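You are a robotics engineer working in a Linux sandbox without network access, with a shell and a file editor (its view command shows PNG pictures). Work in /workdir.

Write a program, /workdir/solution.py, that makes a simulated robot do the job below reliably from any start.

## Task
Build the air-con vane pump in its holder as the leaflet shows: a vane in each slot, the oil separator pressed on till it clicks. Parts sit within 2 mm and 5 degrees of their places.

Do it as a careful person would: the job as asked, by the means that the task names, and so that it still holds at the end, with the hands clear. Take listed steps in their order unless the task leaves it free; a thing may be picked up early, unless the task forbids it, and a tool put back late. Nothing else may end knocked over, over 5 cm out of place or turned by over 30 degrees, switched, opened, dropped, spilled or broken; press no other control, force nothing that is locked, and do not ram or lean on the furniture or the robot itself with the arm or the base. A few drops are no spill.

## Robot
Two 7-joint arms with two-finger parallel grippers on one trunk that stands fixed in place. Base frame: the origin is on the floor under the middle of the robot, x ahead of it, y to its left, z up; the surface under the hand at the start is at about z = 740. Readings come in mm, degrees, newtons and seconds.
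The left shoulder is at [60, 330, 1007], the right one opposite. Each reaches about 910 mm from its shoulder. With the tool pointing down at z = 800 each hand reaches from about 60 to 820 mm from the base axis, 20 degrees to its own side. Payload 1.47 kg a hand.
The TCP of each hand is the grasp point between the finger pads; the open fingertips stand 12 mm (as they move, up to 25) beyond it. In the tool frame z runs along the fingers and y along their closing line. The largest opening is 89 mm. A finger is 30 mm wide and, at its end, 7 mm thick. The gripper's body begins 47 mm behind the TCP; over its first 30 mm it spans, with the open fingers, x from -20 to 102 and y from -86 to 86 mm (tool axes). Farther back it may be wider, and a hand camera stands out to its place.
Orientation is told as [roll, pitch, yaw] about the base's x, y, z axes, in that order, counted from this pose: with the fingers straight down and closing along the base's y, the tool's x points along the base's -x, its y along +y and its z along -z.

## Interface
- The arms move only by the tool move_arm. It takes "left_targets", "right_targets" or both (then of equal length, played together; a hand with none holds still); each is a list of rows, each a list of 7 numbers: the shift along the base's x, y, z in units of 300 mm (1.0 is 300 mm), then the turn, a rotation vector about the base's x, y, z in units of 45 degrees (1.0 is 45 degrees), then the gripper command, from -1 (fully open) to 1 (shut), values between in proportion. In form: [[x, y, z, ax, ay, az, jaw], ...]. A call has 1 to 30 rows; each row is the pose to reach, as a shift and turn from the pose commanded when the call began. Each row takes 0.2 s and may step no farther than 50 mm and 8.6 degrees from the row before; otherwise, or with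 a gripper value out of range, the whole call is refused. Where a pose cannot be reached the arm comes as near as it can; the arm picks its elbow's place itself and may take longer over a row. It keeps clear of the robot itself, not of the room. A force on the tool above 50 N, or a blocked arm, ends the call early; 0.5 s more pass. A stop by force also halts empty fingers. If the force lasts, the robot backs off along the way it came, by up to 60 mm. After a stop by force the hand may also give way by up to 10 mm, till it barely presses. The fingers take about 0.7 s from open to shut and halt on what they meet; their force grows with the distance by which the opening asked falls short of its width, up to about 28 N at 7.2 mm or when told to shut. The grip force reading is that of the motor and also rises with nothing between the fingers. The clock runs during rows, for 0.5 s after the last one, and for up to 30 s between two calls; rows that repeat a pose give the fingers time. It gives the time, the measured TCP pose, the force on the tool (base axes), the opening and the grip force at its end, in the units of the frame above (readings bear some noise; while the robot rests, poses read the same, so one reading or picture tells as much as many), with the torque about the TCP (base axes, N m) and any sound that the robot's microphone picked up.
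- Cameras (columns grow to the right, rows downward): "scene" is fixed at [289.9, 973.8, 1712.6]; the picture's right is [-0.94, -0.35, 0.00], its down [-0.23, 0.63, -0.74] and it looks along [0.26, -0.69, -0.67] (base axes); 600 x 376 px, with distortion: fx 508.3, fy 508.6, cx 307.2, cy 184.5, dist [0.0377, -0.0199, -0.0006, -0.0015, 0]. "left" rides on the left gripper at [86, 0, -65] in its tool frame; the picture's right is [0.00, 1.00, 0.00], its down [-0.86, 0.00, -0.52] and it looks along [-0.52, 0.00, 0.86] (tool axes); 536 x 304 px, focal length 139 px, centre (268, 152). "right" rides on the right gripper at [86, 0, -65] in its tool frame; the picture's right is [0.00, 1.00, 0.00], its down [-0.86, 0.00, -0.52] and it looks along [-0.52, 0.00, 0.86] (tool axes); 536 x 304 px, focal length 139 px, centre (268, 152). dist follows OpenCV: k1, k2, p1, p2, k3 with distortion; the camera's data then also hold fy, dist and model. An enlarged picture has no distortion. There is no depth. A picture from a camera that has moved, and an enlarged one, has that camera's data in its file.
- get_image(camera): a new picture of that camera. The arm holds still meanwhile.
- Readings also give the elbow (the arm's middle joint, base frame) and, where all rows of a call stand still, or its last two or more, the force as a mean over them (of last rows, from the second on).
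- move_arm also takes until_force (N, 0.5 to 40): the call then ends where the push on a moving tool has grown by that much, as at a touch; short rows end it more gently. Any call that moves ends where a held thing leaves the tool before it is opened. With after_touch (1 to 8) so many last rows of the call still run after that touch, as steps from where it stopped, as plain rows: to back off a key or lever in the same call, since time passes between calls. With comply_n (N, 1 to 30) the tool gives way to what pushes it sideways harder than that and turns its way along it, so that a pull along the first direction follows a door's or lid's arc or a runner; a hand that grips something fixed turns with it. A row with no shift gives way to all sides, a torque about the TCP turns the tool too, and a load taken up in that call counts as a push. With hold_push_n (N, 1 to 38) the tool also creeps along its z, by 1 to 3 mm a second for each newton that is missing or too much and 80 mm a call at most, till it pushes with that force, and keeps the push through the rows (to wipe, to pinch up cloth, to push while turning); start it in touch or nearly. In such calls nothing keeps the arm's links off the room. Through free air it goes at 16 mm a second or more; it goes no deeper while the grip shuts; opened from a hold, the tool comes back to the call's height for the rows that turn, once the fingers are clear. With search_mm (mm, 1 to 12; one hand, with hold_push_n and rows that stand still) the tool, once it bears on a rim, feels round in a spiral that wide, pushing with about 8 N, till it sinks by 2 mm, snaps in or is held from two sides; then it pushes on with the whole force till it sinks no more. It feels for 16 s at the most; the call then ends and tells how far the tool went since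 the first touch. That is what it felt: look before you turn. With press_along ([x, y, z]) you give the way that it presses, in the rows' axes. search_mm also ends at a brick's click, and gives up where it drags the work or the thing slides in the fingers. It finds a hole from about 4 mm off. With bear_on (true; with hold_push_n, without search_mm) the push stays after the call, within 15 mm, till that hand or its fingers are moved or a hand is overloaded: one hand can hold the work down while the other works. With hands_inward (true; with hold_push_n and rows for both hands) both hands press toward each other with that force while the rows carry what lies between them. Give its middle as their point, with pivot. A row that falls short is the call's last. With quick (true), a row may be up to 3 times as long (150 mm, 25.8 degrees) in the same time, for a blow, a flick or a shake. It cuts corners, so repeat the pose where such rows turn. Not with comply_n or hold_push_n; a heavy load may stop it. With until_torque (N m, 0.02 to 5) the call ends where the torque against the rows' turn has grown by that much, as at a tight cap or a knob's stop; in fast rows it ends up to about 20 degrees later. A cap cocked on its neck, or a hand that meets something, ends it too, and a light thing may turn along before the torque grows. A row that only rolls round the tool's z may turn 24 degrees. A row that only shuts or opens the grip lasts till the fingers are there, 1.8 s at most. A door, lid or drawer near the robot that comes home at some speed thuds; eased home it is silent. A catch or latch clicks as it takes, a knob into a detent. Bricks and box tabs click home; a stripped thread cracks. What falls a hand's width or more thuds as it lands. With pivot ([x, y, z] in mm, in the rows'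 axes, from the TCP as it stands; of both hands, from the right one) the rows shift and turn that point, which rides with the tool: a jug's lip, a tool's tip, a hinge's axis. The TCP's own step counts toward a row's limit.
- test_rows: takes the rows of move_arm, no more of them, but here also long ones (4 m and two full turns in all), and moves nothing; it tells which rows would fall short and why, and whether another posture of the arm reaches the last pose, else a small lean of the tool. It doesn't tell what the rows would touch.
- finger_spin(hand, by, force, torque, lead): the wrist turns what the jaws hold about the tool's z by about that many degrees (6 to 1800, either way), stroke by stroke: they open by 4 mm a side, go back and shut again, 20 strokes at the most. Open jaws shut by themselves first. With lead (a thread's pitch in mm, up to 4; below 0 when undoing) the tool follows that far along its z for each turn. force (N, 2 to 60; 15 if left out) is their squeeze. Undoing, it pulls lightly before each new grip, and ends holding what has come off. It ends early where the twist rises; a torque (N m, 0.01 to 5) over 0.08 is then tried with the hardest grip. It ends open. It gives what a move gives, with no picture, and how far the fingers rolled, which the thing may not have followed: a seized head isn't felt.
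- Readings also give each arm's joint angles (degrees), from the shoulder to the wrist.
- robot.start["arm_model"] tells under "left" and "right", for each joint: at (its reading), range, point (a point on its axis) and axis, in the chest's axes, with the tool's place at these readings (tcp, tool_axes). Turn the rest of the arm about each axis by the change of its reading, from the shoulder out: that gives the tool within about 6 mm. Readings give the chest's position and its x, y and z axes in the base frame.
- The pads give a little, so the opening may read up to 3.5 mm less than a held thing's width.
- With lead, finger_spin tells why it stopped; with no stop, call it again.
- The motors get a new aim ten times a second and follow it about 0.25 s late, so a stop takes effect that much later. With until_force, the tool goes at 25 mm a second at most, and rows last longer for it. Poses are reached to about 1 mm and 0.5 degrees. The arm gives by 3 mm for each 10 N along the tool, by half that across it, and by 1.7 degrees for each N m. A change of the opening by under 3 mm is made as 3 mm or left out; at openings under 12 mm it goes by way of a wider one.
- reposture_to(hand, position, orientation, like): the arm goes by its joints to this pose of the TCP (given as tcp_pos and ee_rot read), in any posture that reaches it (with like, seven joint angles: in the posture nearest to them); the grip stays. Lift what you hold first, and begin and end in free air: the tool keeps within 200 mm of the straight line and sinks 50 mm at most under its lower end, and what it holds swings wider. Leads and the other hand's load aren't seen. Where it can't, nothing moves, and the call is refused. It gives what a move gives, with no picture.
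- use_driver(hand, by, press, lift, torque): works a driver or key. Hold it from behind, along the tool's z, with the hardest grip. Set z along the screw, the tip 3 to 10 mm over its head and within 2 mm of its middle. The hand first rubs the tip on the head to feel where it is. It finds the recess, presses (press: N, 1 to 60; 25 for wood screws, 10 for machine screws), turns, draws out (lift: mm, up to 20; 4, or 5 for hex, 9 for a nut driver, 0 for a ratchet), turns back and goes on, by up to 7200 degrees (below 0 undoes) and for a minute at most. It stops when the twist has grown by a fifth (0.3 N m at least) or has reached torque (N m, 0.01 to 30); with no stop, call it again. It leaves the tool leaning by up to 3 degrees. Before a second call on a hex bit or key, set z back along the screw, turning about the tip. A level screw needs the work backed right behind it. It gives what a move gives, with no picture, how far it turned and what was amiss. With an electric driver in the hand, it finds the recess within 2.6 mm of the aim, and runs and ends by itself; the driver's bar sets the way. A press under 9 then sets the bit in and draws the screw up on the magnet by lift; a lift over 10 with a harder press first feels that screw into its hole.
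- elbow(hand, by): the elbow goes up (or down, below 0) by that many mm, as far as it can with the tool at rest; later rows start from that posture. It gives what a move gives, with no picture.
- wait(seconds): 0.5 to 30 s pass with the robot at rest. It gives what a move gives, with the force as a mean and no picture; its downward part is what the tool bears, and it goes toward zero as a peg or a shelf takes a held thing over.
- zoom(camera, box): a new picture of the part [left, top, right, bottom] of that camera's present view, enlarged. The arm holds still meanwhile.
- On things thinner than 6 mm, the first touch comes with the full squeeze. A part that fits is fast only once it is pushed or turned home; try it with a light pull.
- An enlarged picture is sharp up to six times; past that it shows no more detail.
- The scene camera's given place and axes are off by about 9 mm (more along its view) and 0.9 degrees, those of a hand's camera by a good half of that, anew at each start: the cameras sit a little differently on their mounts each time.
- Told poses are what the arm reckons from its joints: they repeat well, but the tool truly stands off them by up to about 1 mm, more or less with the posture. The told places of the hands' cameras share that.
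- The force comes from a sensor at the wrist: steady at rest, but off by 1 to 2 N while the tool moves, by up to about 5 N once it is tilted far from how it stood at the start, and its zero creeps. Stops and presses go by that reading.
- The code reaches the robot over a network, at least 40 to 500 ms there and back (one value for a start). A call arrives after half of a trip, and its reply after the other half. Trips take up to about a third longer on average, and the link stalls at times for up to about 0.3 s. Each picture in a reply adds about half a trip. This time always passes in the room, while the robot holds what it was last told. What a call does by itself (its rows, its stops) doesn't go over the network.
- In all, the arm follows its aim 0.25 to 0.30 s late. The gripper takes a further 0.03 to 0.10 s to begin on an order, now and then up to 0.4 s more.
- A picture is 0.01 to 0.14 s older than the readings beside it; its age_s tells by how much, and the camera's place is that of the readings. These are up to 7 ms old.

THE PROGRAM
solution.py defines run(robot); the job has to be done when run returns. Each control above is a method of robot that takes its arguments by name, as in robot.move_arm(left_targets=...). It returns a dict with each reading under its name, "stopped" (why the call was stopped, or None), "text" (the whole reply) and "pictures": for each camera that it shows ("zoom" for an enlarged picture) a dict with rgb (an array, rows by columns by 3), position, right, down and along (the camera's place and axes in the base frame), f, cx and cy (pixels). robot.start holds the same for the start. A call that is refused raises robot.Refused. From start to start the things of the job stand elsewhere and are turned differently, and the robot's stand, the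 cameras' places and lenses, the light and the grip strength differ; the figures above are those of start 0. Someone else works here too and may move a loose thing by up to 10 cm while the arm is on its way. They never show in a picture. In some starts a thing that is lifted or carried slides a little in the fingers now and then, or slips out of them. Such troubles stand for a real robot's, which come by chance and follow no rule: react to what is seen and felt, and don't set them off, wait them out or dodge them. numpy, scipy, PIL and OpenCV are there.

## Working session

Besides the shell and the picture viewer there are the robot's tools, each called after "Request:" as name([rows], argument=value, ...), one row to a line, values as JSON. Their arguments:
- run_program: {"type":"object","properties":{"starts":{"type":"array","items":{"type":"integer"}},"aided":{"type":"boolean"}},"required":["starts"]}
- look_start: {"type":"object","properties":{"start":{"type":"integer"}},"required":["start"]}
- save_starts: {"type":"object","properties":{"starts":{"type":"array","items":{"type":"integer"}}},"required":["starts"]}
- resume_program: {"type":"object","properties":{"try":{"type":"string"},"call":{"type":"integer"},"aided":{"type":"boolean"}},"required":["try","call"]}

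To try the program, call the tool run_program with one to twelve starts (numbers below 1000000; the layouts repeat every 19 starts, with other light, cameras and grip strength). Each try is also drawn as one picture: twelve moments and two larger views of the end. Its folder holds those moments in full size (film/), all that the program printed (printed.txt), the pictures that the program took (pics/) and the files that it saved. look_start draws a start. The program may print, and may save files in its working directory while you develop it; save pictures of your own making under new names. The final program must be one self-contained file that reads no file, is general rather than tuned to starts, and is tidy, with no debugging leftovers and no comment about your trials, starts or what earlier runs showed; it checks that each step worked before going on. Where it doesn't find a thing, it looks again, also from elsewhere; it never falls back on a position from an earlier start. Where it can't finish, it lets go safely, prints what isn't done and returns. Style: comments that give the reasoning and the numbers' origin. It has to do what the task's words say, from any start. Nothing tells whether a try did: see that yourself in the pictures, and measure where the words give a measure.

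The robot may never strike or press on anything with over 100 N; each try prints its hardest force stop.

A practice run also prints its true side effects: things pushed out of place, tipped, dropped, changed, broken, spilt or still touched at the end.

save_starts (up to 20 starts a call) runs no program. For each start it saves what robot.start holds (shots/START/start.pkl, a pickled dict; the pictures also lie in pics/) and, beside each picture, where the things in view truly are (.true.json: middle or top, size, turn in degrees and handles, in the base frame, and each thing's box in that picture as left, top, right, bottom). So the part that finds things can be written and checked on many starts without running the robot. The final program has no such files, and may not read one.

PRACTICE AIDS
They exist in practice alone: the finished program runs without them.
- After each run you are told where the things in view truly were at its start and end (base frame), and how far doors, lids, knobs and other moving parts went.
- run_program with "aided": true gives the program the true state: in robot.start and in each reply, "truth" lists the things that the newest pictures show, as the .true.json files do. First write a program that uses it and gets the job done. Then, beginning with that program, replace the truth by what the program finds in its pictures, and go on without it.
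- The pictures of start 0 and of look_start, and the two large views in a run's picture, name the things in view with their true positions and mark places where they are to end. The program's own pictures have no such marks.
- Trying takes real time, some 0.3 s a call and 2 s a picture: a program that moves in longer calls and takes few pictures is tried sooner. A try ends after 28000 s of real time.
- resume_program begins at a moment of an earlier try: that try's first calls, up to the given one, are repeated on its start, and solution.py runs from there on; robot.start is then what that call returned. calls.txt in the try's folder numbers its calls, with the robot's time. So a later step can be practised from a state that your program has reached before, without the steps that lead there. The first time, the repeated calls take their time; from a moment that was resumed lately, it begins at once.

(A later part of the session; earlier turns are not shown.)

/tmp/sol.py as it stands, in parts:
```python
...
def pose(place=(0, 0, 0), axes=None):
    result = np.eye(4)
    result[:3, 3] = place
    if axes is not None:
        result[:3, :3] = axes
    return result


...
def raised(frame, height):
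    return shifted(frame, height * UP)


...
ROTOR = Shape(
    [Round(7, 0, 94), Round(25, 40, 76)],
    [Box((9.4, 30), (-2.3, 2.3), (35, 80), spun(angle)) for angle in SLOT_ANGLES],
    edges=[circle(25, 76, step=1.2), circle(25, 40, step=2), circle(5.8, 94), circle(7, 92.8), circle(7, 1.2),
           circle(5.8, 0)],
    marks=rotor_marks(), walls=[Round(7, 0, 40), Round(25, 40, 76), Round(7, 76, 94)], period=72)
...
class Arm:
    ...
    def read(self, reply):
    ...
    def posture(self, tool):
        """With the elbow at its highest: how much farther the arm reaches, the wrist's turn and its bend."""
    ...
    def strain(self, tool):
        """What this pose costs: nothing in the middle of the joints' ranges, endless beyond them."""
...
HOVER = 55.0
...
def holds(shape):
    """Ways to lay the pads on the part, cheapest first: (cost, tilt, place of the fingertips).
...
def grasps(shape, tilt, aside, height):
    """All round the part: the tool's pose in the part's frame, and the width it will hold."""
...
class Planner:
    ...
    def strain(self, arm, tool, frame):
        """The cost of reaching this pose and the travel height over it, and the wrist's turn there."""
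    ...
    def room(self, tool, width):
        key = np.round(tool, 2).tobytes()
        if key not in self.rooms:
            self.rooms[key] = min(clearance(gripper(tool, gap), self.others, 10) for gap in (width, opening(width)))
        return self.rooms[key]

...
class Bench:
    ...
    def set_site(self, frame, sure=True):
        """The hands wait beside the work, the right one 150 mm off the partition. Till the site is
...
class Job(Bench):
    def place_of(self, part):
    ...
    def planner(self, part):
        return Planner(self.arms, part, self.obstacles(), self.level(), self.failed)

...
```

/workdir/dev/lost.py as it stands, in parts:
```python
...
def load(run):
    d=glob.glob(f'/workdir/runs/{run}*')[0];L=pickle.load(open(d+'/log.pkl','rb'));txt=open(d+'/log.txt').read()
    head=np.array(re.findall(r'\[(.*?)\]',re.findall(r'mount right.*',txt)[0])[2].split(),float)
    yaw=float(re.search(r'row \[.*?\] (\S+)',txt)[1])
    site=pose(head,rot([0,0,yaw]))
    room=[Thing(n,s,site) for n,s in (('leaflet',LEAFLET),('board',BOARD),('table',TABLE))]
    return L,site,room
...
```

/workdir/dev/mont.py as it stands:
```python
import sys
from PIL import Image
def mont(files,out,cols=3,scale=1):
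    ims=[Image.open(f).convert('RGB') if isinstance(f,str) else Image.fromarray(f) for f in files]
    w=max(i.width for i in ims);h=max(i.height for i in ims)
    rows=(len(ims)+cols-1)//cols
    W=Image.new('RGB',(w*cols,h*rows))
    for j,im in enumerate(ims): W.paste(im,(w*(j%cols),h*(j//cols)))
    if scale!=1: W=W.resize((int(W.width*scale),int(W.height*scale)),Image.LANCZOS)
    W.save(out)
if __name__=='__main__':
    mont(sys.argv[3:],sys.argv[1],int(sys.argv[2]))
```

```bash
cd /workdir; cat src/a_geometry.py; cat dev/dbg.py dev/build.sh
```

```text
"""Builds the air-con vane pump in its holder, in the order of the leaflet:
two dowel pins, cylinder, rotor, five vanes, rear plate, oil separator.

Every part goes through the same cycle: find it, measure its pose by fitting the edges of its
model to enlarged pictures of a hand camera, choose a hand and a grasp that suit both its present
and its final place, measure it again in the fingers, feel it home, and look whether it sits.

Lengths are in mm, angles in degrees, forces in N. A pose is a 4 x 4 matrix. The sizes of the
parts, the board and the gripper were measured in rectified pictures of the hand cameras; the
table's height and the data of arms and cameras are those of the robot's description.
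"""
import itertools
import re
from functools import partial

import cv2
import numpy as np
from scipy import ndimage
from scipy.spatial.transform import Rotation

UP = np.array([0.0, 0.0, 1.0])
TABLE_HEIGHT = 740.0


class Trouble(Exception):
    """A step didn't work; the caller may try it another way."""


class Lost(Trouble):
    """The part isn't where it was thought to be."""


# ------------------------------------------------------------------------------------------------
# Poses
# ------------------------------------------------------------------------------------------------

def rot(vector):
    """Rotation matrix of a rotation vector."""
    return cv2.Rodrigues(np.radians(np.asarray(vector, float)))[0]


def rot_vector(matrix):
    return np.degrees(Rotation.from_matrix(matrix[:3, :3]).as_rotvec())


def pose(place=(0, 0, 0), axes=None):
    result = np.eye(4)
    result[:3, 3] = place
    if axes is not None:
        result[:3, :3] = axes
    return result


def spun(angle):
    """Pose that is only turned about z."""
    return pose(axes=rot([0, 0, angle]))


def inverse(frame):
    """Not by transposing: rounding errors would then treble each time that a pose is updated."""
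    return np.linalg.inv(frame)


def apply(frame, points):
    return np.asarray(points, float) @ frame[:3, :3].T + frame[:3, 3]


def shifted(frame, shift):
    return pose(frame[:3, 3] + shift, frame[:3, :3])


def raised(frame, height):
    return shifted(frame, height * UP)


def nudged(frame, change, about=(0, 0, 0)):
    """The frame shifted by change[:3] and turned by change[3:] about one of its own points."""
    pivot, axes = apply(frame, about), rot(change[3:6]) @ frame[:3, :3]
    return pose(pivot + change[:3] - axes @ about, axes)


def difference(goal, start):
    """The shift and the rotation vector that lead from one pose to another."""
    return np.r_[goal[:3, 3] - start[:3, 3], rot_vector(goal @ inverse(start))]


def length(vector):
    return float(np.linalg.norm(vector))


def unit(vectors):
    vectors = np.asarray(vectors, float)
    return vectors / np.maximum(np.linalg.norm(vectors, axis=-1, keepdims=True), 1e-9)


def heading(angle):
    return np.array([np.cos(np.radians(angle)), np.sin(np.radians(angle)), 0.0])


def bearing(vector):
    return float(np.degrees(np.arctan2(vector[1], vector[0])))


def angle_between(first, second):
    return float(np.degrees(np.arccos(np.clip(unit(first) @ unit(second), -1, 1))))


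def swing(first, second):
    """Rotation vector of the shortest turn from one direction to another."""
    return unit(np.cross(first, second)) * angle_between(first, second)


def wrapped(angle, period=360.0):
    return (angle + period / 2) % period - period / 2


# ------------------------------------------------------------------------------------------------
# Models: solids (for what hides or touches what) and edges (for fitting to pictures)
# ------------------------------------------------------------------------------------------------

class Round:
    """Upright round or oval cylinder."""

    def __init__(self, radius, bottom, top, at=(0, 0), radius_y=None):
        self.radius, self.bottom, self.top, self.at = radius, bottom, top, np.array(at, float)
        self.radius_y = radius_y or radius

    def distance(self, points):
        x, y = points[..., 0] - self.at[0], points[..., 1] - self.at[1]
        across = np.hypot(x, y * (self.radius / self.radius_y)) - self.radius
        along = np.maximum(self.bottom - points[..., 2], points[..., 2] - self.top)
        return np.where((across > 0) & (along > 0), np.hypot(across, along), np.maximum(across, along))

    def edges(self, step):
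        return np.vstack([circle(self.radius, z, self.at, self.radius_y, step) for z in (self.bottom, self.top)])


class Box:
    def __init__(self, x, y, z, frame=None):
        self.low, self.high = np.sort(np.array([x, y, z], float), axis=1).T
        self.frame = np.eye(4) if frame is None else frame

    def distance(self, points):
        local = apply(inverse(self.frame), points)
        out = np.maximum(self.low - local, local - self.high)
        return np.linalg.norm(np.maximum(out, 0), axis=-1) + np.minimum(out.max(axis=-1), 0)

    def corners(self):
        return apply(self.frame, list(itertools.product(*zip(self.low, self.high))))

    def edges(self, step):
        corners = self.corners()
        return np.vstack([segment(corners[i], corners[i | bit], step)
                          for i in range(8) for bit in (1, 2, 4) if not i & bit])


def circle(radius, z, at=(0, 0), radius_y=None, step=1.6):
    """Samples of a level edge: rows of a point and the edge's direction there."""
    radius_y = radius_y or radius
    t = np.linspace(0, 2 * np.pi, max(20, int(2 * np.pi * radius / step)), endpoint=False)
    points = np.c_[at[0] + radius * np.cos(t), at[1] + radius_y * np.sin(t), np.full(len(t), z)]
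    return np.c_[points, unit(np.c_[-radius * np.sin(t), radius_y * np.cos(t), 0 * t])]


def segment(start, end, step=1.2):
    start, end = np.array(start, float), np.array(end, float)
    count = max(3, int(length(end - start) / step))
    points = start + np.outer((np.arange(count) + 0.5) / count, end - start)
    return np.c_[points, np.tile(unit(end - start), (count, 1))]


def moved_edges(frame, edges):
    return np.c_[apply(frame, edges[:, :3]), edges[:, 3:] @ frame[:3, :3].T]


class Shape:
    """A rigid thing. `marks` are the edges that tell its turn about z, which repeats every
    `period` degrees; the outline of each of the `walls` depends on where it is seen from."""

    def __init__(self, solids, hollows=(), edges=(), marks=(), walls=(), period=None):
        self.solids, self.hollows, self.walls, self.period = solids, hollows, walls, period
        self.plain = np.vstack([np.empty((0, 6)), *edges])
        self.marks = np.vstack([np.empty((0, 6)), *marks])
        self.points = np.vstack([self.plain, self.marks])[:, :3]
        self.hull = np.vstack([solid.edges(200)[:, :3] if isinstance(solid, Round) else solid.corners()
                               for solid in solids])
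        self.middle = (self.points.min(axis=0) + self.points.max(axis=0)) / 2
        self.size = float(np.linalg.norm(self.points - self.middle, axis=1).max())

    def distance(self, points):
        result = np.min([solid.distance(points) for solid in self.solids], axis=0)
        for hollow in self.hollows:
            result = np.maximum(result, -hollow.distance(points))
        return result

    def edges(self, eye, kind="all"):
        if kind == "marks":
            return self.marks
        rows = [self.plain, self.marks] if kind == "all" else [self.plain]
        for wall in self.walls:
            to_eye = eye[:2] - wall.at
            if length(to_eye) > 2 * wall.radius:
                aside = np.degrees(np.arccos(wall.radius / length(to_eye)))
                for sign in (-1, 1):
                    foot = np.r_[wall.at, 0] + wall.radius * heading(bearing(to_eye) + sign * aside)
                    rows.append(segment(foot + (wall.bottom + 1) * UP, foot + (wall.top - 1) * UP))
        return np.vstack(rows)


# The pump's frame lies in the middle of the front head's top face. Its x runs through the two
# pin holes, away from the robot. Each part's own frame lies in the middle of its underside.
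BOARD_Z, TABLE_Z = -46.0, -58.0
BOARD_X, BOARD_Y = (-120.0, 180.0), (-275.0, 275.0)
PIN_HOLES = [(38.0, 0.0), (-38.0, 0.0)]
PIN_CUPS = [(-15.0, 115.0), (-70.0, 115.0)]
VANE_BLOCKS = [(-50.0, -100.0 - 38.0 * k) for k in range(5)]
SPARE_STAND = (105.0, 150.0)
SLOT_ANGLES = [72.0 * k for k in range(5)]


def countersunk(radius, z, at=(0, 0), chamfer=0.9):
    return np.vstack([circle(radius + chamfer, z, at), circle(radius, z - chamfer, at)])


def rotor_marks():
    """Each of the five slots is 4.5 wide, 5.7 at its chamfered mouth."""
    rows = []
    for angle, side in itertools.product(SLOT_ANGLES, (-1, 1)):
        slot = [segment([9.5, side * 2.85, 76], [24.5, side * 2.85, 76]),
                segment([9.5, side * 2.25, 75.4], [24.5, side * 2.25, 75.4]),
                segment([9.5, side * 2.25, 40], [24.5, side * 2.25, 40]),
                segment([24.9, side * 2.25, 41], [24.9, side * 2.25, 75], 3)]
        rows.append(moved_edges(spun(angle), np.vstack(slot)))
    return rows


HEAD = Shape(
    [Round(46, -16, 0), Round(35, BOARD_Z, -16)],
    [Round(7.2, -50, 5)] + [Round(3.2, -9, 5, at) for at in PIN_HOLES],
    edges=[circle(46, -0.4), countersunk(7.2, 0)],
    marks=[countersunk(3.2, 0, at) for at in PIN_HOLES], period=180)
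PIN = Shape(
    [Round(3, 0, 54)],
    edges=[circle(2.3, 54), circle(3, 53.2), circle(3, 0.8), circle(2.3, 0)], walls=[Round(3, 0, 54)])
CYLINDER = Shape(
    [Round(46, 0, 36)],
    [Round(25.6, -5, 41, radius_y=30.3)] + [Round(3.2, -5, 41, at) for at in PIN_HOLES],
    edges=[circle(45.7, 35.9), circle(46, 0.4, step=3)],
    marks=[circle(26.0, 36, radius_y=30.7)] + [countersunk(3.2, 36, at, 0.7) for at in PIN_HOLES],
    walls=[Round(46, 0, 36)], period=180)
ROTOR = Shape(
    [Round(7, 0, 94), Round(25, 40, 76)],
    [Box((9.4, 30), (-2.3, 2.3), (35, 80), spun(angle)) for angle in SLOT_ANGLES],
    edges=[circle(25, 76, step=1.2), circle(25, 40, step=2), circle(5.8, 94), circle(7, 92.8), circle(7, 1.2),
           circle(5.8, 0)],
    marks=rotor_marks(), walls=[Round(7, 0, 40), Round(25, 40, 76), Round(7, 76, 94)], period=72)
VANE_BOX = Box((-7.5, 7.5), (-2, 2), (0, 35.5))
VANE = Shape([VANE_BOX], edges=[Box((-7.35, 7.35), (-1.9, 1.9), (0.2, 35.3)).edges(0.9)])
PLATE = Shape(
    [Round(46, 0, 12), Round(16, 12, 26)],
    [Round(7.2, -5, 31)] + [Round(3.2, -5, 31, at) for at in PIN_HOLES],
    edges=[circle(45.8, 11.8), circle(46, 0.4, step=3), circle(15.8, 25.9), circle(16, 12), circle(7.1, 26)],
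    marks=[circle(3.0, 12, at) for at in PIN_HOLES], walls=[Round(46, 0, 12), Round(16, 12, 26)], period=180)
SEPARATOR = Shape(
    [Round(20, 0, 25), Round(17, 25, 28), Round(5, 28, 36)],
    [Round(16.2, -5, 14), Round(3, 30, 41)],
    edges=[circle(20, 0.3), circle(16.5, 0), circle(20, 25), circle(17, 28), circle(4.9, 35.9), circle(3, 36)],
    walls=[Round(20, 0, 25), Round(5, 28, 36)])
CUP = Shape([Round(11.5, 0, 16)], [Round(3.5, 0, 21)], edges=[circle(11.5, 16, step=1)])
BLOCK_BOX = Box((-13.1, 13.1), (-7.1, 7.1), (0, 10))
BLOCK = Shape([BLOCK_BOX], [Box((-8, 8), (-2.5, 2.5), (0, 15))], edges=[BLOCK_BOX.edges(1.2)])
ROW_BOXES = [Box((-13.1, 13.1), (-7.1, 7.1), (0, 10), pose([*spot, BOARD_Z]) @ spun(90)) for spot in VANE_BLOCKS]
ROW = Shape(ROW_BOXES, edges=[box.edges(2) for box in ROW_BOXES])
STAND = Shape([Round(15.5, 0, 40)], [Round(7.4, 0, 45)], edges=[circle(15.5, 40), circle(15.5, 0)])
BOARD_BOX = Box(BOARD_X, BOARD_Y, (TABLE_Z, BOARD_Z))
BOARD = Shape([BOARD_BOX], edges=[BOARD_BOX.edges(6)])
# The leaflet leans back from just behind the board; its place is sure only to about 7 mm.
LEAFLET_FOOT = 206.0
LEAFLET_BOX = Box((0, 60), (-215, 215), (0, 340), pose([LEAFLET_FOOT, 0, TABLE_Z], rot([0, 25, 0])))
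LEAFLET = Shape([LEAFLET_BOX], edges=[LEAFLET_BOX.edges(15)])
# A partition stands along the table's right edge and goes on past the robot's shoulder.
PARTITION_BOX = Box((-1000, 500), (-1200, -570), (TABLE_Z, 1000))
PARTITION = Shape([PARTITION_BOX], edges=[PARTITION_BOX.edges(300)])
# The part of the table where loose things can lie.
TABLE_BOX = Box((-385, 420), (-520, 610), (TABLE_Z - 60, TABLE_Z))
TABLE = Shape([TABLE_BOX], edges=[TABLE_BOX.edges(200)])


class Thing:
    def __init__(self, name, shape, frame=None):
        self.name, self.shape, self.pose = name, shape, frame

    def middle(self):
        return apply(self.pose, self.shape.middle)

    def points(self):
        return apply(self.pose, self.shape.points)

    def distance(self, points):
        return self.shape.distance(apply(inverse(self.pose), points))


def turned_like(shape, frame, model):
    """Of the poses that the shape can't tell from this one, the nearest to the model."""
    period = 180 if shape is VANE else shape.period or 0.01
    return frame @ spun(period * round(bearing(frame[:3, :3].T @ model[:3, 0]) / period))


def end_for_end(shape, frame):
    """A pin or vane is the same at both ends."""
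    return frame @ pose(2 * shape.middle[2] * UP, rot([0, 180, 0]))


def first_hits(things, starts, direction):
    """Where rays from these points meet the first thing. Each step is as long as the free room.
    Rays that miss the table end just under its height."""
    points = np.array(starts, float)
    for _ in range(70):
        room = np.min([points[..., 2] - TABLE_HEIGHT + 3] + [thing.distance(points) for thing in things], axis=0)
        points += direction * np.where(room > 0.01, np.maximum(room, 1.5), room)[..., None]
    return points


def move_all(things, frame):
    """Moves the things as one body, till the first one has this pose."""
    move = frame @ inverse(things[0].pose)
    for thing in things:
        thing.pose = move @ thing.pose


# The gripper, in the tool frame. Fully open, it reads this wide.
WIDEST = 88.8


def fingertip(gap):
    """How far the fingertips stand beyond the TCP. They ride on links of 55 mm, which point
    straight ahead at an opening of 18 mm; there the tips stand farthest out, by 25 mm."""
    return 25.2 - 55 + np.sqrt(55 ** 2 - ((gap - 18) / 2) ** 2)


def gripper_boxes(gap):
    """Each finger is a stack of boxes that widens from its pad toward its links."""
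    tip, boxes = fingertip(gap), []
    for side in (-1, 1):
        for half_width, outer, back, front in ((15, 7, 40, 0), (8, 14, 40, 7), (15, 22, 56, 38),
                                               (9, 32, 70, 50), (9, 44, 100, 57)):
            boxes.append(Box((-half_width, half_width), (side * gap / 2, side * (gap / 2 + outer)),
                             (tip - back, tip - front)))
    body = Box((-34, 34), (-55, 55), (-160, -46))
    back_box = Box((-64, -34), (-25, 25), (-128, -78))
    wrist = Box((-48, 48), (-48, 48), (-290, -160))
    camera = Box((34, 115), (-22, 22), (-125, -54))
    return boxes + [body, back_box, wrist, camera]


def gripper(tool, gap):
    boxes = gripper_boxes(gap)
    outline = [np.c_[box.corners(), np.zeros((8, 3))] for box in boxes]
    outline += [boxes[0].edges(5), boxes[5].edges(5)]
    return Thing("gripper", Shape(boxes, edges=outline), tool)


def clearance(mover, things, enough=30.0):
    """Least distance between one thing and some others; from `enough` on it isn't told exactly."""
    least, own = enough, mover.points()
    low, high = own.min(axis=0) - enough, own.max(axis=0) + enough
    for thing in things:
        hull = apply(thing.pose, thing.shape.hull)
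        if (hull.min(axis=0) < high).all() and (hull.max(axis=0) > low).all():
            least = min(least, thing.distance(own).min(), mover.distance(thing.points()[::2]).min())
    return least


# ======== debug hooks (never in the final program) ========
import pickle as _pk, time as _tm, sys as _sys, os as _os
np.set_printoptions(precision=2, suppress=True, linewidth=220)
_LOG = []
_F = open('log.txt', 'w')
_J = open('joints.txt', 'w')
_T = [0.0, 0]
def _fmt(w):
    if isinstance(w, (float, np.floating)): return f'{w:.2f}'
    if isinstance(w, tuple): return '(' + ' '.join(_fmt(x) for x in w) + ')'
    return str(w).replace('\n', ' | ')
def note(*words):
    print(f'[{_T[0]:.0f}s c{_T[1]} v{len(_LOG) - 1}]', *[_fmt(w) for w in words], file=_F, flush=True)
_vi = View.__init__
def _vinit(s, picture, arm):
    _vi(s, picture, arm); s.idx = len(_LOG)
    _LOG.append(dict(pic=picture, side=arm.side, tool=arm.tool, gap=arm.gap, mount=arm.mount, cast=arm.cast, fits=[], call=_T[1]))
View.__init__ = _vinit
_rf = refine
_NAMES = {v: k for k, v in list(globals().items()) if isinstance(v, Shape)}
def refine(views, things, sigma, others=(), **k):
    before = [(_NAMES.get(t.shape), t.pose) for t in things]
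    fr, sh = _rf(views, things, sigma, others, **k)
    for v in views:
        _LOG[v.idx]['tool2'] = v.tool
        _LOG[v.idx]['fits'].append(dict(before=before, after=fr, share=sh, others=[(_NAMES.get(t.shape), t.pose) for t in others if t not in things and t.shape in _NAMES]))
    return fr, sh
class _Rob:
    def __init__(s, r): s.r = r; s.start = r.start; s.Refused = r.Refused
    def __getattr__(s, n):
        f = getattr(s.r, n)
        def call(**k):
            rep = f(**k); _T[1] += 1; _T[0] = rep.get('time', _T[0])
            if 'right_elbow' in rep:
                _ELB.append(rep['right_elbow'][1])
                print(_T[1], n, *[np.round(rep[f'{a}_{b}']).astype(int).tolist() for a in ('left', 'right') for b in ('tcp_pos', 'joint angles', 'elbow')], file=_J, flush=True)
            if n != 'zoom':
                extra = [l for l in rep['text'].split('\n') if not l.startswith(('left_', 'right_', 'time', 'chest', 'stops so far'))]
                extra = [l for l in extra if 'joints allow a turn' not in l and 'changed by as much' not in l]
                if ''.join(extra).strip(): note('   #', n, ' '.join(extra)[:260])
            if 'truth' in rep and n == 'zoom': _TRUTH.append((len(_LOG), rep['truth']))
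            return rep
        return call
_ELB = []; _TRUTH = []
_run = run
def run(robot):
    t0 = _tm.process_time()
    try:
        _run(_Rob(robot))
    except Exception:
        import traceback; note(traceback.format_exc()); print(traceback.format_exc()[-160:])
    finally:
        note('end; cpu', _tm.process_time() - t0, 'elbow min y', min(_ELB))
        _pk.dump(_LOG, open('log.pkl', 'wb')); _pk.dump(_TRUTH, open('truth.pkl', 'wb'))
#!/bin/sh
# dev/build.sh [extra files...]: concatenates the sources into solution.py
cd /workdir && cat src/*.py "$@" > solution.py && python3 -m py_compile solution.py
```

```bash
cd /workdir; sed -n 1,88p src/e_plan.py; ls runs | tail -30
```

```text
# ------------------------------------------------------------------------------------------------
# Choosing a hand and a grasp
# ------------------------------------------------------------------------------------------------

# Width between the pads, and the stretch of the part's height that stays free in its place: the
# top of a pin or vane, the cylinder's wall (it is wider than the jaws), the rotor's stub, the
# plate's hub and the separator's body.
GRIPS = {PIN: (6, 37, 53), CYLINDER: (22, 13, 36), ROTOR: (14, 79, 93), VANE: (4, 24, 35.5),
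         PLATE: (32, 13.7, 26), SEPARATOR: (40, 4, 25)}
# A part that lies on its side or head is taken across, and passed to the other hand: the width,
# the stretch that is so wide, and places along it that leave one of the GRIPS free.
SIDE_GRIPS = {PIN: [(6, 1, 53, (14, 40, 4, 50))], VANE: [(15, 1, 34.5, (3, 32.5, -4, 39.5))],
              ROTOR: [(50, 40, 76, (57,)), (14, 1, 40, (22, 14))], SEPARATOR: [(40, 0, 25, (12,))]}
PAD_HALF_WIDTH, PAD_LENGTH = 15.0, 36.0
# From this far over a grasp the fingertips are clear of the part, and the camera sees all of it.
HOVER = 55.0


class Plan:
    """A hand, its pose in the part's frame and the width that it holds. If the part can go to its
    place like that: its goal there, and how far above the goal it is let go."""

    def __init__(self, arm, grasp, width, goal=None, early=0):
        self.arm, self.grasp, self.width, self.goal, self.early = arm, grasp, width, goal, early


def opening(width):
    """The opening with which the fingers pass a part of that width."""
    return min(width + (14 if width < 25 else 18), WIDEST)


def way_out(tool):
    """The steepest way up that runs along the pads."""
    return unit(UP - tool[2, 1] * tool[:3, 1])


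def skimming(tool):
    """The shift back along the tool's axis that lifts the fingertips by 8 mm."""
    return 8 * tool[:3, 2] / tool[2, 2]


def holds(shape):
    """Ways to lay the pads on the part, cheapest first: (cost, tilt, place of the fingertips).
    The tool may tilt about the closing line, which lengthens the arm's reach."""
    _, low, high = GRIPS[shape]
    across = np.linspace(-7, 7, 8) if shape is VANE else [0.0]
    face = np.array([(x, z) for x in across for z in np.linspace(low, high, 16)])
    found = []
    for tilt in (0, 8, 16, 24, 32, 40, 48, 56) if shape is not CYLINDER else (0, 8, 16):
        sine, cosine = np.sin(np.radians(tilt)), np.cos(np.radians(tilt))
        for aside in np.arange(-15, 12.1, 1.5) if shape is not CYLINDER else [0.0]:
            # A tilted tool's lowest edge is less sure of its height.
            tip = np.array([aside, low + PAD_HALF_WIDTH * sine + 0.04 * tilt * (shape is ROTOR)])
            sideways, back = (face - tip) @ [cosine, -sine], (face - tip) @ [sine, cosine]
            inside = np.minimum(PAD_HALF_WIDTH - np.abs(sideways), 4 * np.minimum(back + 0.5, PAD_LENGTH - back))
            contact = np.clip(inside / 5, 0, 1).mean()
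            if contact > 0.45:
                cost = tilt + 30 * (1 - contact) + 0.2 * abs(sideways.mean())
                found += [(cost, sign * tilt, sign * tip[0], tip[1]) for sign in ((1, -1) if tilt else (1,))]
    return sorted(found)


def grasps(shape, tilt, aside, height):
    """All round the part: the tool's pose in the part's frame, and the width it will hold."""
    width, axes = GRIPS[shape][0], rot([0, tilt, 0]) @ FINGERS_DOWN
    for angle in range(0, 360, 180 if shape is VANE else 15):
        tips = [np.array([aside, 0, height])]
        if shape is CYLINDER:
            # The inner pad lies in the oval bore as a chord, with both of its edges on the wall.
            radii, along, out = np.array([25.6, 30.3]), heading(angle)[:2], heading(angle + 90)[:2]
            chord = radii ** 2 * out / length(radii * out) * np.sqrt(1 - (PAD_HALF_WIDTH * length(along / radii)) ** 2)
            width = 46 - chord @ out
            tips = [np.array([side * chord @ along, side * (46 - width / 2), height]) for side in (1, -1)]
        for tip in tips:
            yield spun(angle) @ pose(tip - axes[:, 2] * fingertip(width), axes), width


def side_grasps(part):
    """Ways to take a lying part from above: (cost, tool pose at its deepest, width, points that the
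    pads may touch). Last come a pin's or vane's ends, which serve only to lay it down elsewhere."""
    shape, axes = part.shape, part.pose[:3, :3]
    level = across = unit(np.cross(axes[:, 2], UP))
    families = []
    for width, low, high, places in SIDE_GRIPS[shape]:
        if shape is VANE:
            across, width = (axes[:, 0], width) if abs(axes[2, 0]) < abs(axes[2, 1]) else (axes[:, 1], 4)
034_start149
034_start152
034_start154
034_start156
035_start158
035_start159
035_start160
035_start161
035_start162
035_start163
035_start164
035_start165
035_start166
035_start167
035_start168
035_start169
036_start158
036_start159
036_start165
036_start167
037_start165
037_start167
037_start170
037_start171
037_start172
037_start173
037_start174
037_start175
037_start176
037_start177
```

```bash
cd /workdir; for r in 035_start162 036_start165 037_start172; do echo == $r; grep -E "plan vane|in hand|inward|dropped|down|slid|TROUBLE" runs/$r/log.txt | awk '/plan vane/{f=1} /plan rear/{f=0} f' | cut -c1-170 | head -44; done
```

```text
== 035_start162
[617s c319 v59] plan vane 1 left [ 7.5   0.   48.75] 0.00 16 4
[652s c336 v61] in hand [ 0.27 -0.14  0.01  0.05 -0.1   0.  ] 0.80 3.90 [ 0.6 -0.2 -0.2]
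[662s c344 v62] down [ 0.52 -0.28 16.91  0.37  0.06  0.22] [ 1.2  0.5 -0.3] short 0.91
[663s c345 v62] inward -0.17
[664s c346 v62] inward -1.99
[666s c348 v62] dropped 0.00
[670s c351 v62] plan vane 2 left [ 7.5   0.   48.75] 0.00 16 4
[698s c367 v64] in hand [ 0.01 -0.14 -0.01 -0.12  0.01 -0.  ] 0.56 3.90 [0.7 0.6 0. ]
[710s c371 v65] slid [-0.79 -0.05 -1.25 -0.28  0.76  0.  ]
[722s c379 v66] down [-0.25 -0.22 15.71 -0.19 -0.04 -0.26] [1.  0.3 0.1] short -0.29
[722s c380 v66] inward -0.92
[724s c381 v66] inward -4.88
[726s c383 v66] dropped 0.00
[730s c386 v66] plan vane 3 right [ 6.    0.   48.75] 0.00 24 4
[767s c403 v68] in hand [-0.02 -0.15  0.03 -0.1  -0.07  0.  ] 0.71 3.90 [ 0.3  0.1 -0.4]
[776s c411 v69] down [-0.16  0.59 22.95 -0.04  0.53  0.09] [ 0.2  0.2 -0.2] short -1.05
[777s c412 v69] inward -1.61
[780s c414 v69] dropped 0.00
[784s c417 v69] plan vane 4 right [-6.    0.   48.75] 0.00 16 4
[806s c427 v70] TROUBLE the vane 4 has slipped out of the fingers
[867s c448 v76] plan vane 4 right [-21.75   0.     3.  ] 90.00 0 4
[961s c479 v80] in hand [-0.26 -0.13 -0.02 -0.21  0.06 -0.  ] 0.67 3.90 [0.7 0.1 0.2]
[973s c483 v81] slid [-1.18 -0.01  0.46 -0.43  2.71 -0.02]
[985s c491 v82] down [-0.61 -0.42 17.38 -0.11 -0.16 -0.09] [ 0.9 -0.1  0.3] short -0.62
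[986s c492 v82] inward -0.57
[987s c493 v82] inward -1.52
[989s c495 v82] dropped 0.00
[994s c498 v82] plan vane 5 right [-5.56  0.   50.6 ] 8.00 22 4
[1034s c518 v84] in hand [-0.36  0.06 -0.03 -0.24  0.02  0.  ] 0.59 3.90 [-0.1 -0.1  0. ]
[1045s c526 v85] down [-0.23  0.46 22.33  0.12 -0.06 -0.13] [-0.2 -0.1  0.2] short 0.33
[1046s c527 v85] inward -0.89
[1047s c528 v85] inward -2.57
[1049s c530 v85] dropped 0.00
[1085s c552 v88] in hand [-0.28 -0.02 -0.13 -0.01  0.32 -0.3 ] 0.86 30.80 [ 0.4  0.  -2.2]
[1095s c559 v89] down [ 0.02  0.34 15.92 -0.19  0.06  0.35] [ 0.   0.1 -2.3] short 15.92
[1100s c564 v90] in hand [ 0.08  0.07 -0.03 -0.01 -0.19 -1.06] 0.55 30.80 [ 0.   0.  -2.4]
[1110s c571 v91] down [ 0.09 -0.2  15.74  0.4  -0.01  0.03] [ 0.1  0.  -2. ] short 15.74
[1115s c576 v91] down [ 0.43  0.73 16.94 -0.08 -0.17  0.05] [ 0.1  0.2 -2.4] short 16.94
[1121s c581 v91] down [ 0.46  0.47 -0.36  0.2   0.22  0.23] [2.1 0.9 2.7] short -0.36
[1148s c594 v95] TROUBLE the oil separator isn't where it was
[1191s c620 v100] in hand [-0.9  -0.1   0.07 -0.15  0.31  0.  ] 0.80 40.20 [-0.2  0.  -0.7]
[1201s c627 v101] down [-0.12  0.43  1.08 -0.09 -0.16  0.24] [-0.3  0.1  0.4] short 1.08
== 036_start165
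[473s c297 v53] plan vane 1 left [-6.    0.   48.75] 0.00 24 4
[500s c313 v55] in hand [-0.75  0.09 -0.06 -0.06 -0.02  0.  ] 0.71 4.10 [-0.1  0.2 -0.2]
[508s c321 v56] down [-0.56  0.05 23.73  0.05  0.07 -0.21] [0.5 0.8 0. ] short -0.27
[509s c322 v56] inward -0.71
[510s c323 v56] inward -2.81
[512s c325 v56] dropped 0.00
[516s c328 v56] plan vane 2 left [ 7.5   0.   48.75] 0.00 16 4
[542s c344 v58] in hand [-0.19  0.08 -0.04 -0.05  0.04  0.  ] 0.77 4.10 [ 0.   0.  -0.2]
[551s c352 v59] down [ 0.13 -0.42 15.64  0.1  -0.12 -0.13] [ 0.2  0.4 -0.4] short -0.36
[552s c353 v59] inward -1.60
[554s c355 v59] dropped 0.00
[558s c358 v59] plan vane 3 left [ 7.5   0.   48.75] 0.00 16 4
[583s c374 v61] in hand [ 0.53  0.    0.03 -0.1  -0.01 -0.  ] 0.73 4.10 [ 0.2  0.1 -0.4]
[596s c379 v62] slid [-0.1   0.08 -0.11 -0.19  0.07 -0.  ]
[604s c385 v63] down [ 0.2  -0.19 16.13 -0.05 -0.07  0.17] [ 0.3  0.4 -0.1] short 0.13
[605s c386 v63] inward -0.47
[606s c387 v63] inward -2.80
[608s c389 v63] dropped 0.00
[612s c392 v63] plan vane 4 left [ 6.    0.   48.75] 0.00 24 4
[641s c408 v65] in hand [-0.44 -0.02 -0.03 -0.01 -0.02 -0.  ] 0.70 4.10 [ 0.6  0.3 -0.1]
[649s c416 v66] down [ 0.23 -0.08 33.68 -0.25 -0.41 -0.43] [ 0.2  0.4 -0.1] short 9.68
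[654s c421 v67] in hand [ 0.01 -0.06 -0.01  0.09 -0.05 -0.  ] 0.70 4.10 [0.2 0.1 0. ]
[660s c425 v68] slid [-0.18 -0.07 -0.61  0.07 -1.28 -0.  ]
[669s c433 v69] down [-0.11 -0.14 24.12 -0.26 -0.03  0.23] [ 0.4  0.2 -0.3] short 0.12
[670s c434 v69] inward -2.18
[672s c436 v69] dropped 0.00
[676s c439 v69] plan vane 5 right [-7.5   0.   48.75] 0.00 16 4
[708s c459 v71] in hand [-0.36  0.2  -0.04 -0.13 -0.06  0.  ] 0.72 4.10 [0.2 0.1 0.3]
[717s c467 v72] down [ 0.5  -0.19 33.2   0.23  0.25  0.04] [ 0.4  0.3 -0.2] short 17.20
[718s c468 v72] down [ 0.   -0.39 16.5   0.23  0.15  0.04] [0.  0.2 0.2] short 0.50
[719s c469 v72] inward -1.90
[721s c471 v72] dropped 0.00
[752s c493 v75] in hand [ 0.12  0.22 -0.53 -0.1  -0.18 -0.26] 0.72 30.70 [ 0.3  0.1 -2.1]
[761s c500 v76] down [-0.27 -0.14  7.52  0.19  0.09  0.06] [ 0.4  0.3 -2.4] short 7.52
[762s c501 v76] down [-0.27 -0.14  0.62  0.38 -0.28  0.26] [-3.2 -2.4  3.4] short 0.62
[835s c542 v83] in hand [-0.14 -0.02  0.18  0.09 -0.01 -0.  ] 0.77 40.00 [ 0.1  0.2 -0.2]
[843s c549 v84] down [-0.57 -0.13 10.77  0.06 -0.28  0.02] [ 0.2  0.1 -0.2] short 10.77
[844s c550 v84] down [-0.17 -0.23  7.77  0.06 -0.28  0.12] [-0.2  0.2  0.1] short 7.77
[845s c551 v84] down [-0.17 -0.23  7.77 -0.02 -0.4   0.12] [-0.6  0.4  0.4] short 7.77
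[852s c556 v84] down [-0.42 -0.06  9.37  0.06 -0.28  0.02] [ 0.5  0.1 -0.2] short 9.37
[853s c557 v84] down [-0.52  0.04  9.37  0.06 -0.28  0.02] [0.2 0.2 0.1] short 9.37
[855s c558 v84] down [-0.82 -0.76  8.67 -0.04 -0.3   0.02] [-0.3 -1.7 -0.3] short 8.67
[861s c563 v84] down [ 2.48  5.89 11.57  0.34 -0.13  0.22] [0.5 0.1 0. ] short 11.57
[866s c568 v84] down [ 0.81 -0.84 11.57  0.2   0.05  0.12] [ 0.2  0.4 -0.3] short 11.57
== 037_start172
[550s c295 v55] plan vane 1 left [-2.56  0.   50.6 ] 8.00 24 4
[578s c312 v57] in hand [-0.69  0.15 -0.08  0.2   0.06  0.  ] 0.41 4.10 [ 0.  -0.5  0.4]
[589s c320 v58] down [-0.44  0.52 20.11 -0.28  0.01 -0.13] [ 0.1 -0.6  0.5] short 0.11
[590s c321 v58] inward -2.30
[592s c323 v58] dropped 0.00
[597s c326 v58] plan vane 2 left [ 7.5   0.   48.75] 0.00 16 4
[624s c340 v59] TROUBLE the vane 2 has slipped out of the fingers
[740s c371 v65] TROUBLE no hand can take the vane 2 as it lies
[756s c383 v68] plan vane 2 right [ 0.   23.61 32.5 ] 90.00 0 15
[854s c417 v72] in hand [ 0.24  0.2   0.05 -0.12 -0.03  0.  ] 0.55 4.10 [-0.2 -0.4  0.6]
[865s c422 v73] slid [-0.12  0.22 -1.25 -0.3  -0.73 -0.  ]
[876s c430 v74] down [-0.23 -0.38 18.35  0.03  0.05 -0.04] [-0.2 -0.4  0.6] short 0.35
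[878s c431 v74] inward -0.25
[879s c432 v74] inward -2.13
[881s c434 v74] dropped 0.00
[886s c437 v74] plan vane 3 left [10.94  0.   50.6 ] 8.00 16 4
[907s c449 v75] TROUBLE the vane 3 has slipped out of the fingers
[992s c476 v81] plan vane 3 left [10.94 -0.   50.6 ] 8.00 16 4
[1050s c491 v83] in hand [ 0.16  0.61  0.02  0.2   0.02 -0.  ] 0.60 4.10 [ 0.2 -0.6  0.6]
[1060s c499 v84] down [-0.18  0.51 16.17 -0.13  0.13  0.11] [ 0.3 -0.4  0.4] short 0.17
[1061s c500 v84] inward -0.56
[1062s c501 v84] inward -1.90
[1064s c503 v84] dropped 0.00
[1069s c506 v84] plan vane 4 right [-6.82  0.   51.93] 16.00 24 4
[1103s c523 v86] in hand [-0.63  0.24 -0.07  0.11  0.07 -0.  ] 0.72 4.10 [0.8 0.2 0.5]
[1113s c531 v87] down [ 0.12 -0.47 23.93  0.13  0.12 -0.32] [0.  0.6 0. ] short -0.07
[1114s c532 v87] inward -1.49
[1117s c534 v87] dropped 0.00
[1122s c537 v87] plan vane 5 right [-8.62  0.   52.94] 32.00 22 4
[1152s c553 v89] in hand [ 0.04 -0.03  0.   -0.02  0.    0.  ] 0.55 4.10 [0.7 0.8 0.3]
[1166s c560 v90] slid [-1.12 -0.01 -0.63 -0.13  0.34 -0.  ]
[1177s c568 v91] down [ 0.32  0.23 24.91  0.16 -0.32 -0.08] [0.9 0.9 0.3] short 0.91
[1178s c569 v91] inward -0.20
[1179s c570 v91] inward -2.09
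[1182s c572 v91] dropped 0.00
[1227s c594 v93] TROUBLE the rear plate has slipped out of the fingers
[1263s c616 v97] TROUBLE the rear plate has slipped out of the fingers
[1312s c644 v102] in hand [ 0.87  0.07 -0.22 -0.04 -0.16  0.19] 0.81 30.70 [-0.6 -0.5 -1.2]
[1322s c651 v103] down [ 0.12  0.1  15.23 -0.03 -0.23  0.24] [-0.6 -1.  -1.2] short 15.23
[1324s c652 v103] down [ 0.02 -0.5  -0.27  0.36 -0.26  0.2 ] [-1.3 -1.   3.8] short -0.27
[1378s c680 v108] in hand [-0.05  0.16  0.16  0.25  0.37 -0.  ] 0.83 39.60 [ 1.   0.8 -0.1]
[1388s c687 v109] down [ 0.06 -0.27  1.59  0.26  0.11 -0.14] [-1.  -0.5  4.5] short 1.59
[1389s c688 v109] down [ 0.06 -0.17  1.59  0.26  0.11 -0.14] [-0.6 -0.2  4.2] short 1.59
[1390s c689 v109] down [ 0.06 -0.17  1.59  0.26  0.11 -0.14] [-1.1 -0.3  4.1] short 1.59
```

```bash
cd /workdir; cat dev/t144.py; cat dev/stress2.py | head -60; cat dev/ed.py; sed -n 1,275p src/b_vision.py | grep -n "^def \|^class \|    def "; grep -n -A22 "^def best_turn" src/*.py
```

```text
exec(open('/workdir/dev/off.py').read())
import types
class R:
    def __init__(s,n): s.start=pickle.load(open(f'/workdir/shots/{n}/start.pkl','rb')); s.Refused=Exception
for n,(hx,hy) in {0:(647,90),1:(697,90),5:(647,-10),7:(597,-60),8:(647,-60),9:(697,140),2:(597,90),12:(597,40)}.items():
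    j=Job(R(n));j.set_site(pose([hx,hy,798]));j.head.pose=j.site.copy();out=[]
    for p in j.pins:
        p.pose=j.place_of(p)
        arm,(a,b)=j.planner(p).for_straightening()
        out.append((arm.side,np.round([abs(a[1,1]),abs(b[1,1])],2),round(180-tilt_of(a)),round(180-tilt_of(b))))
        j.fitted.append(p)
    print(n,out)


# ======== stress harness: drops parts early in the carry (never in the final program) ========
_S = {}
_put = Job.put
def _sput(self, arm, doubt):
    if not _S:
        rng = np.random.default_rng(int(self.robot.start['pictures']['scene']['rgb'].sum()) % 100000)
        _S.update(rng=rng, drop={self.pins[rng.integers(2)], *rng.choice(self.vanes, 3, replace=False),
                                 *rng.choice([self.cylinder, self.rotor, self.plate, self.separator], 2, replace=False)})
    part, rng = arm.held, _S['rng']
    if part in _S['drop']:
        _S['drop'].discard(part)
        plan = self.plan_held(arm)
        hover = raised(plan.goal, PLACES[part.shape][1] + 29) @ plan.grasp
        start = raised(arm.aim, max(-self.headroom(arm, arm.aim), 0))
        rise = start[2, 3] - arm.aim[2, 3]
        far = rng.uniform(0.3 * rise, rise + min(110, 0.55 * length((hover[:3, 3] - start[:3, 3])[:2])))
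        if far < rise:
            arm.straight(raised(arm.aim, far)); onward = UP
        else:
            onward = unit((hover[:3, 3] - start[:3, 3]) * [1, 1, 0])
            way = arm.sweep(start, hover)
            tool = min(way, key=lambda t: abs(length((t[:3, 3] - start[:3, 3])[:2]) - (far - rise) + 15))
            self.travel(arm, raised(tool, max(-self.headroom(arm, tool), 0)))
        note("DROP", part.name, far - rise, apply(inverse(self.site), part.pose[:3, 3]))
        arm.jaw = 1 - 2 * min(arm.width + 8, WIDEST) / WIDEST
        arm.play([shifted(arm.aim, k * 12 * onward) for k in range(0, 4)])
        arm.open_to(opening(arm.width)); arm.open_to(0)
        arm.check_grip()
    return _put(self, arm, doubt)
Job.put = _sput
def sub(f,a,b,n=1):
    f='/workdir/'+f; s=open(f).read(); assert a in s,(f,a); open(f,'w').write(s.replace(a,b,n))
def between(f,a,b,new):
    f='/workdir/'+f; s=open(f).read(); i=s.index(a); j=s.index(b,i) if b else len(s); open(f,'w').write(s[:i]+new+s[j:])
A,B,C,D,P,F,G=['src/'+n+'.py' for n in 'a_geometry b_vision c_arm d_find e_plan f_bench g_job'.split()]
22:def tints(rgb):
27:class View:
30:    def __init__(self, picture, arm):
43:    def camera(self):
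46:    def pixels(self, seen):
50:    def project(self, points):
53:    def on_level(self, pixels, height):
59:    def outline(self, things, above=0.0):
71:    def colours(self):
76:    def specks(self, size):
82:    def inside(self, pixels, border=4):
85:    def edge_map(self, tolerance):
96:    def edge_strength(self, pixels, normals):
104:    def nearest_edges(self, pixels, normals, reach):
125:def between_fingers(views):
138:def hidden(eye, points, things):
154:def visible_edges(view, thing, others=(), kind="all", most=700):
164:def edge_normals(view, seen_from, edges):
170:def edge_score(view, frame, edges, shifts, tolerance):
181:def scan(views, shape, frames, span, others=(), kind="plain", step=1.5, plane=((1, 0, 0), (0, 1, 0))):
198:def best_turn(views, shape, frame, others=()):
206:def fit_edges(terms, sigma, reaches):
226:        def misses(values):
244:def refine(views, things, sigma, others=(), reaches=(6, 4, 3, 2, 1.5, 1.5), axes=None, pivot=None):
250:    def moved(x):
262:def confirmed(view, frame, edges, reach=2):
271:def agreement(views, thing, others):
src/b_vision.py:198:def best_turn(views, shape, frame, others=()):
src/b_vision.py-199-    """The frame, turned about its z till the shape's marks lie on edges."""
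src/b_vision.py-200-    if not shape.period:
src/b_vision.py-201-        return frame
src/b_vision.py-202-    turns = [frame @ spun(angle) for angle in np.arange(0, shape.period, 2.5)]
src/b_vision.py-203-    return scan(views, shape, turns, 0, others, "marks", step=1.0)[0][1]
src/b_vision.py-204-
src/b_vision.py-205-
src/b_vision.py-206-def fit_edges(terms, sigma, reaches):
src/b_vision.py-207-    """Least squares on the distances between model edges and picture edges.
src/b_vision.py-208-
src/b_vision.py-209-    Each term is (view, edges, function from the unknowns to the model's pose in the camera's
src/b_vision.py-210-    frame). The unknowns start at 0 and are expected within sigma. The search for edges narrows
src/b_vision.py-211-    by `reaches` (pixels). Gives the unknowns and the share of the edges that the pictures confirm:
src/b_vision.py-212-    0.6 to 0.9 for a right pose, about 0.15 by chance. The limits on that share lie in between."""
src/b_vision.py-213-    sigma = np.array(sigma, float)
src/b_vision.py-214-    x, free = np.zeros(len(sigma)), np.nonzero(sigma)[0]
src/b_vision.py-215-    terms = [term for term in terms if len(term[1]) > 5]
src/b_vision.py-216-    if not terms:
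src/b_vision.py-217-        return x, 0.0
src/b_vision.py-218-    for reach in reaches:
src/b_vision.py-219-        found = []
src/b_vision.py-220-        for view, edges, place in terms:
```

```bash
cd /workdir; cat > dev/t146.py <<'E'
exec(open('/workdir/dev/off.py').read())
class R:
    def __init__(s,n): s.start=pickle.load(open(f'/workdir/shots/{n}/start.pkl','rb')); s.Refused=Exception
print(holds(ROTOR)[:4])
for n,(hx,hy) in {0:(647,90),1:(697,90),5:(647,-10),7:(597,-60),8:(647,-60),9:(697,140),2:(597,90),12:(597,40),3:(647,40),14:(597,-10)}.items():
  for dx in (0,8):
    j=Job(R(n));j.set_site(pose([hx+dx,hy,798]));j.head.pose=j.site.copy();out=[]
    for p in j.parts[:9]:
        p.pose=j.place_of(p); j.fitted.append(p)
    _,*hold=holds(ROTOR)[0]
    for arm in j.arms:
        g=list(grasps(ROTOR,*hold))
        c=[max(arm.strain(raised(j.rotor.pose@gr,h)) for h in (0,HOVER)) for gr,w in g]
        sp=min(arm.posture(raised(j.rotor.pose@gr,HOVER))[0] for gr,w in g)
        out.append((arm.side,int(np.sum(np.array(c)<14)),round(min(c),1),round(sp)))
    pl=j.planner(j.rotor)
    print(n,dx,out,round(min(pl.room(j.rotor.pose@gr,w) for gr,w in g),1))
E
python3 dev/t146.py
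```

```text
[(np.float64(1.1249999999999993), 0, np.float64(0.0), np.float64(79.0)), (np.float64(1.4249999999999994), 0, np.float64(-1.5), np.float64(79.0)), (np.float64(1.4249999999999994), 0, np.float64(1.5), np.float64(79.0)), (np.float64(1.7249999999999994), 0, np.float64(-3.0), np.float64(79.0))]
0 0 [('left', 22, 1.6, 69), ('right', 0, inf, -16)] 3.0
0 8 [('left', 22, 1.8, 62), ('right', 0, inf, -22)] 3.0
1 0 [('left', 22, 6.1, 24), ('right', 0, inf, -56)] 3.0
1 8 [('left', 20, 10.6, 17), ('right', 0, inf, -62)] 3.0
5 0 [('left', 21, 4.6, 26), ('right', 21, 2.3, 36)] 3.0
5 8 [('left', 21, 8.8, 20), ('right', 21, 3.0, 29)] 3.0
7 0 [('left', 22, 2.2, 41), ('right', 21, 1.0, 101)] 3.0
7 8 [('left', 22, 2.3, 34), ('right', 21, 1.1, 94)] 3.0
8 0 [('left', 0, inf, 1), ('right', 22, 1.8, 58)] 3.0
8 8 [('left', 0, inf, -6), ('right', 22, 2.0, 50)] 3.0
9 0 [('left', 21, 2.2, 40), ('right', 0, inf, -84)] 3.0
9 8 [('left', 21, 2.4, 32), ('right', 0, inf, -90)] 3.0
2 0 [('left', 22, 0.7, 113), ('right', 22, 6.7, 23)] 3.0
2 8 [('left', 22, 0.9, 106), ('right', 20, 10.5, 17)] 3.0
12 0 [('left', 21, 1.2, 92), ('right', 22, 2.0, 52)] 3.0
12 8 [('left', 21, 1.3, 85), ('right', 22, 2.1, 45)] 3.0
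3 0 [('left', 21, 2.0, 49), ('right', 0, 17.2, 11)] 3.0
3 8 [('left', 21, 2.2, 42), ('right', 0, inf, 5)] 3.0
14 0 [('left', 21, 1.6, 68), ('right', 21, 1.4, 78)] 3.0
14 8 [('left', 21, 1.8, 61), ('right', 21, 1.6, 71)] 3.0
```

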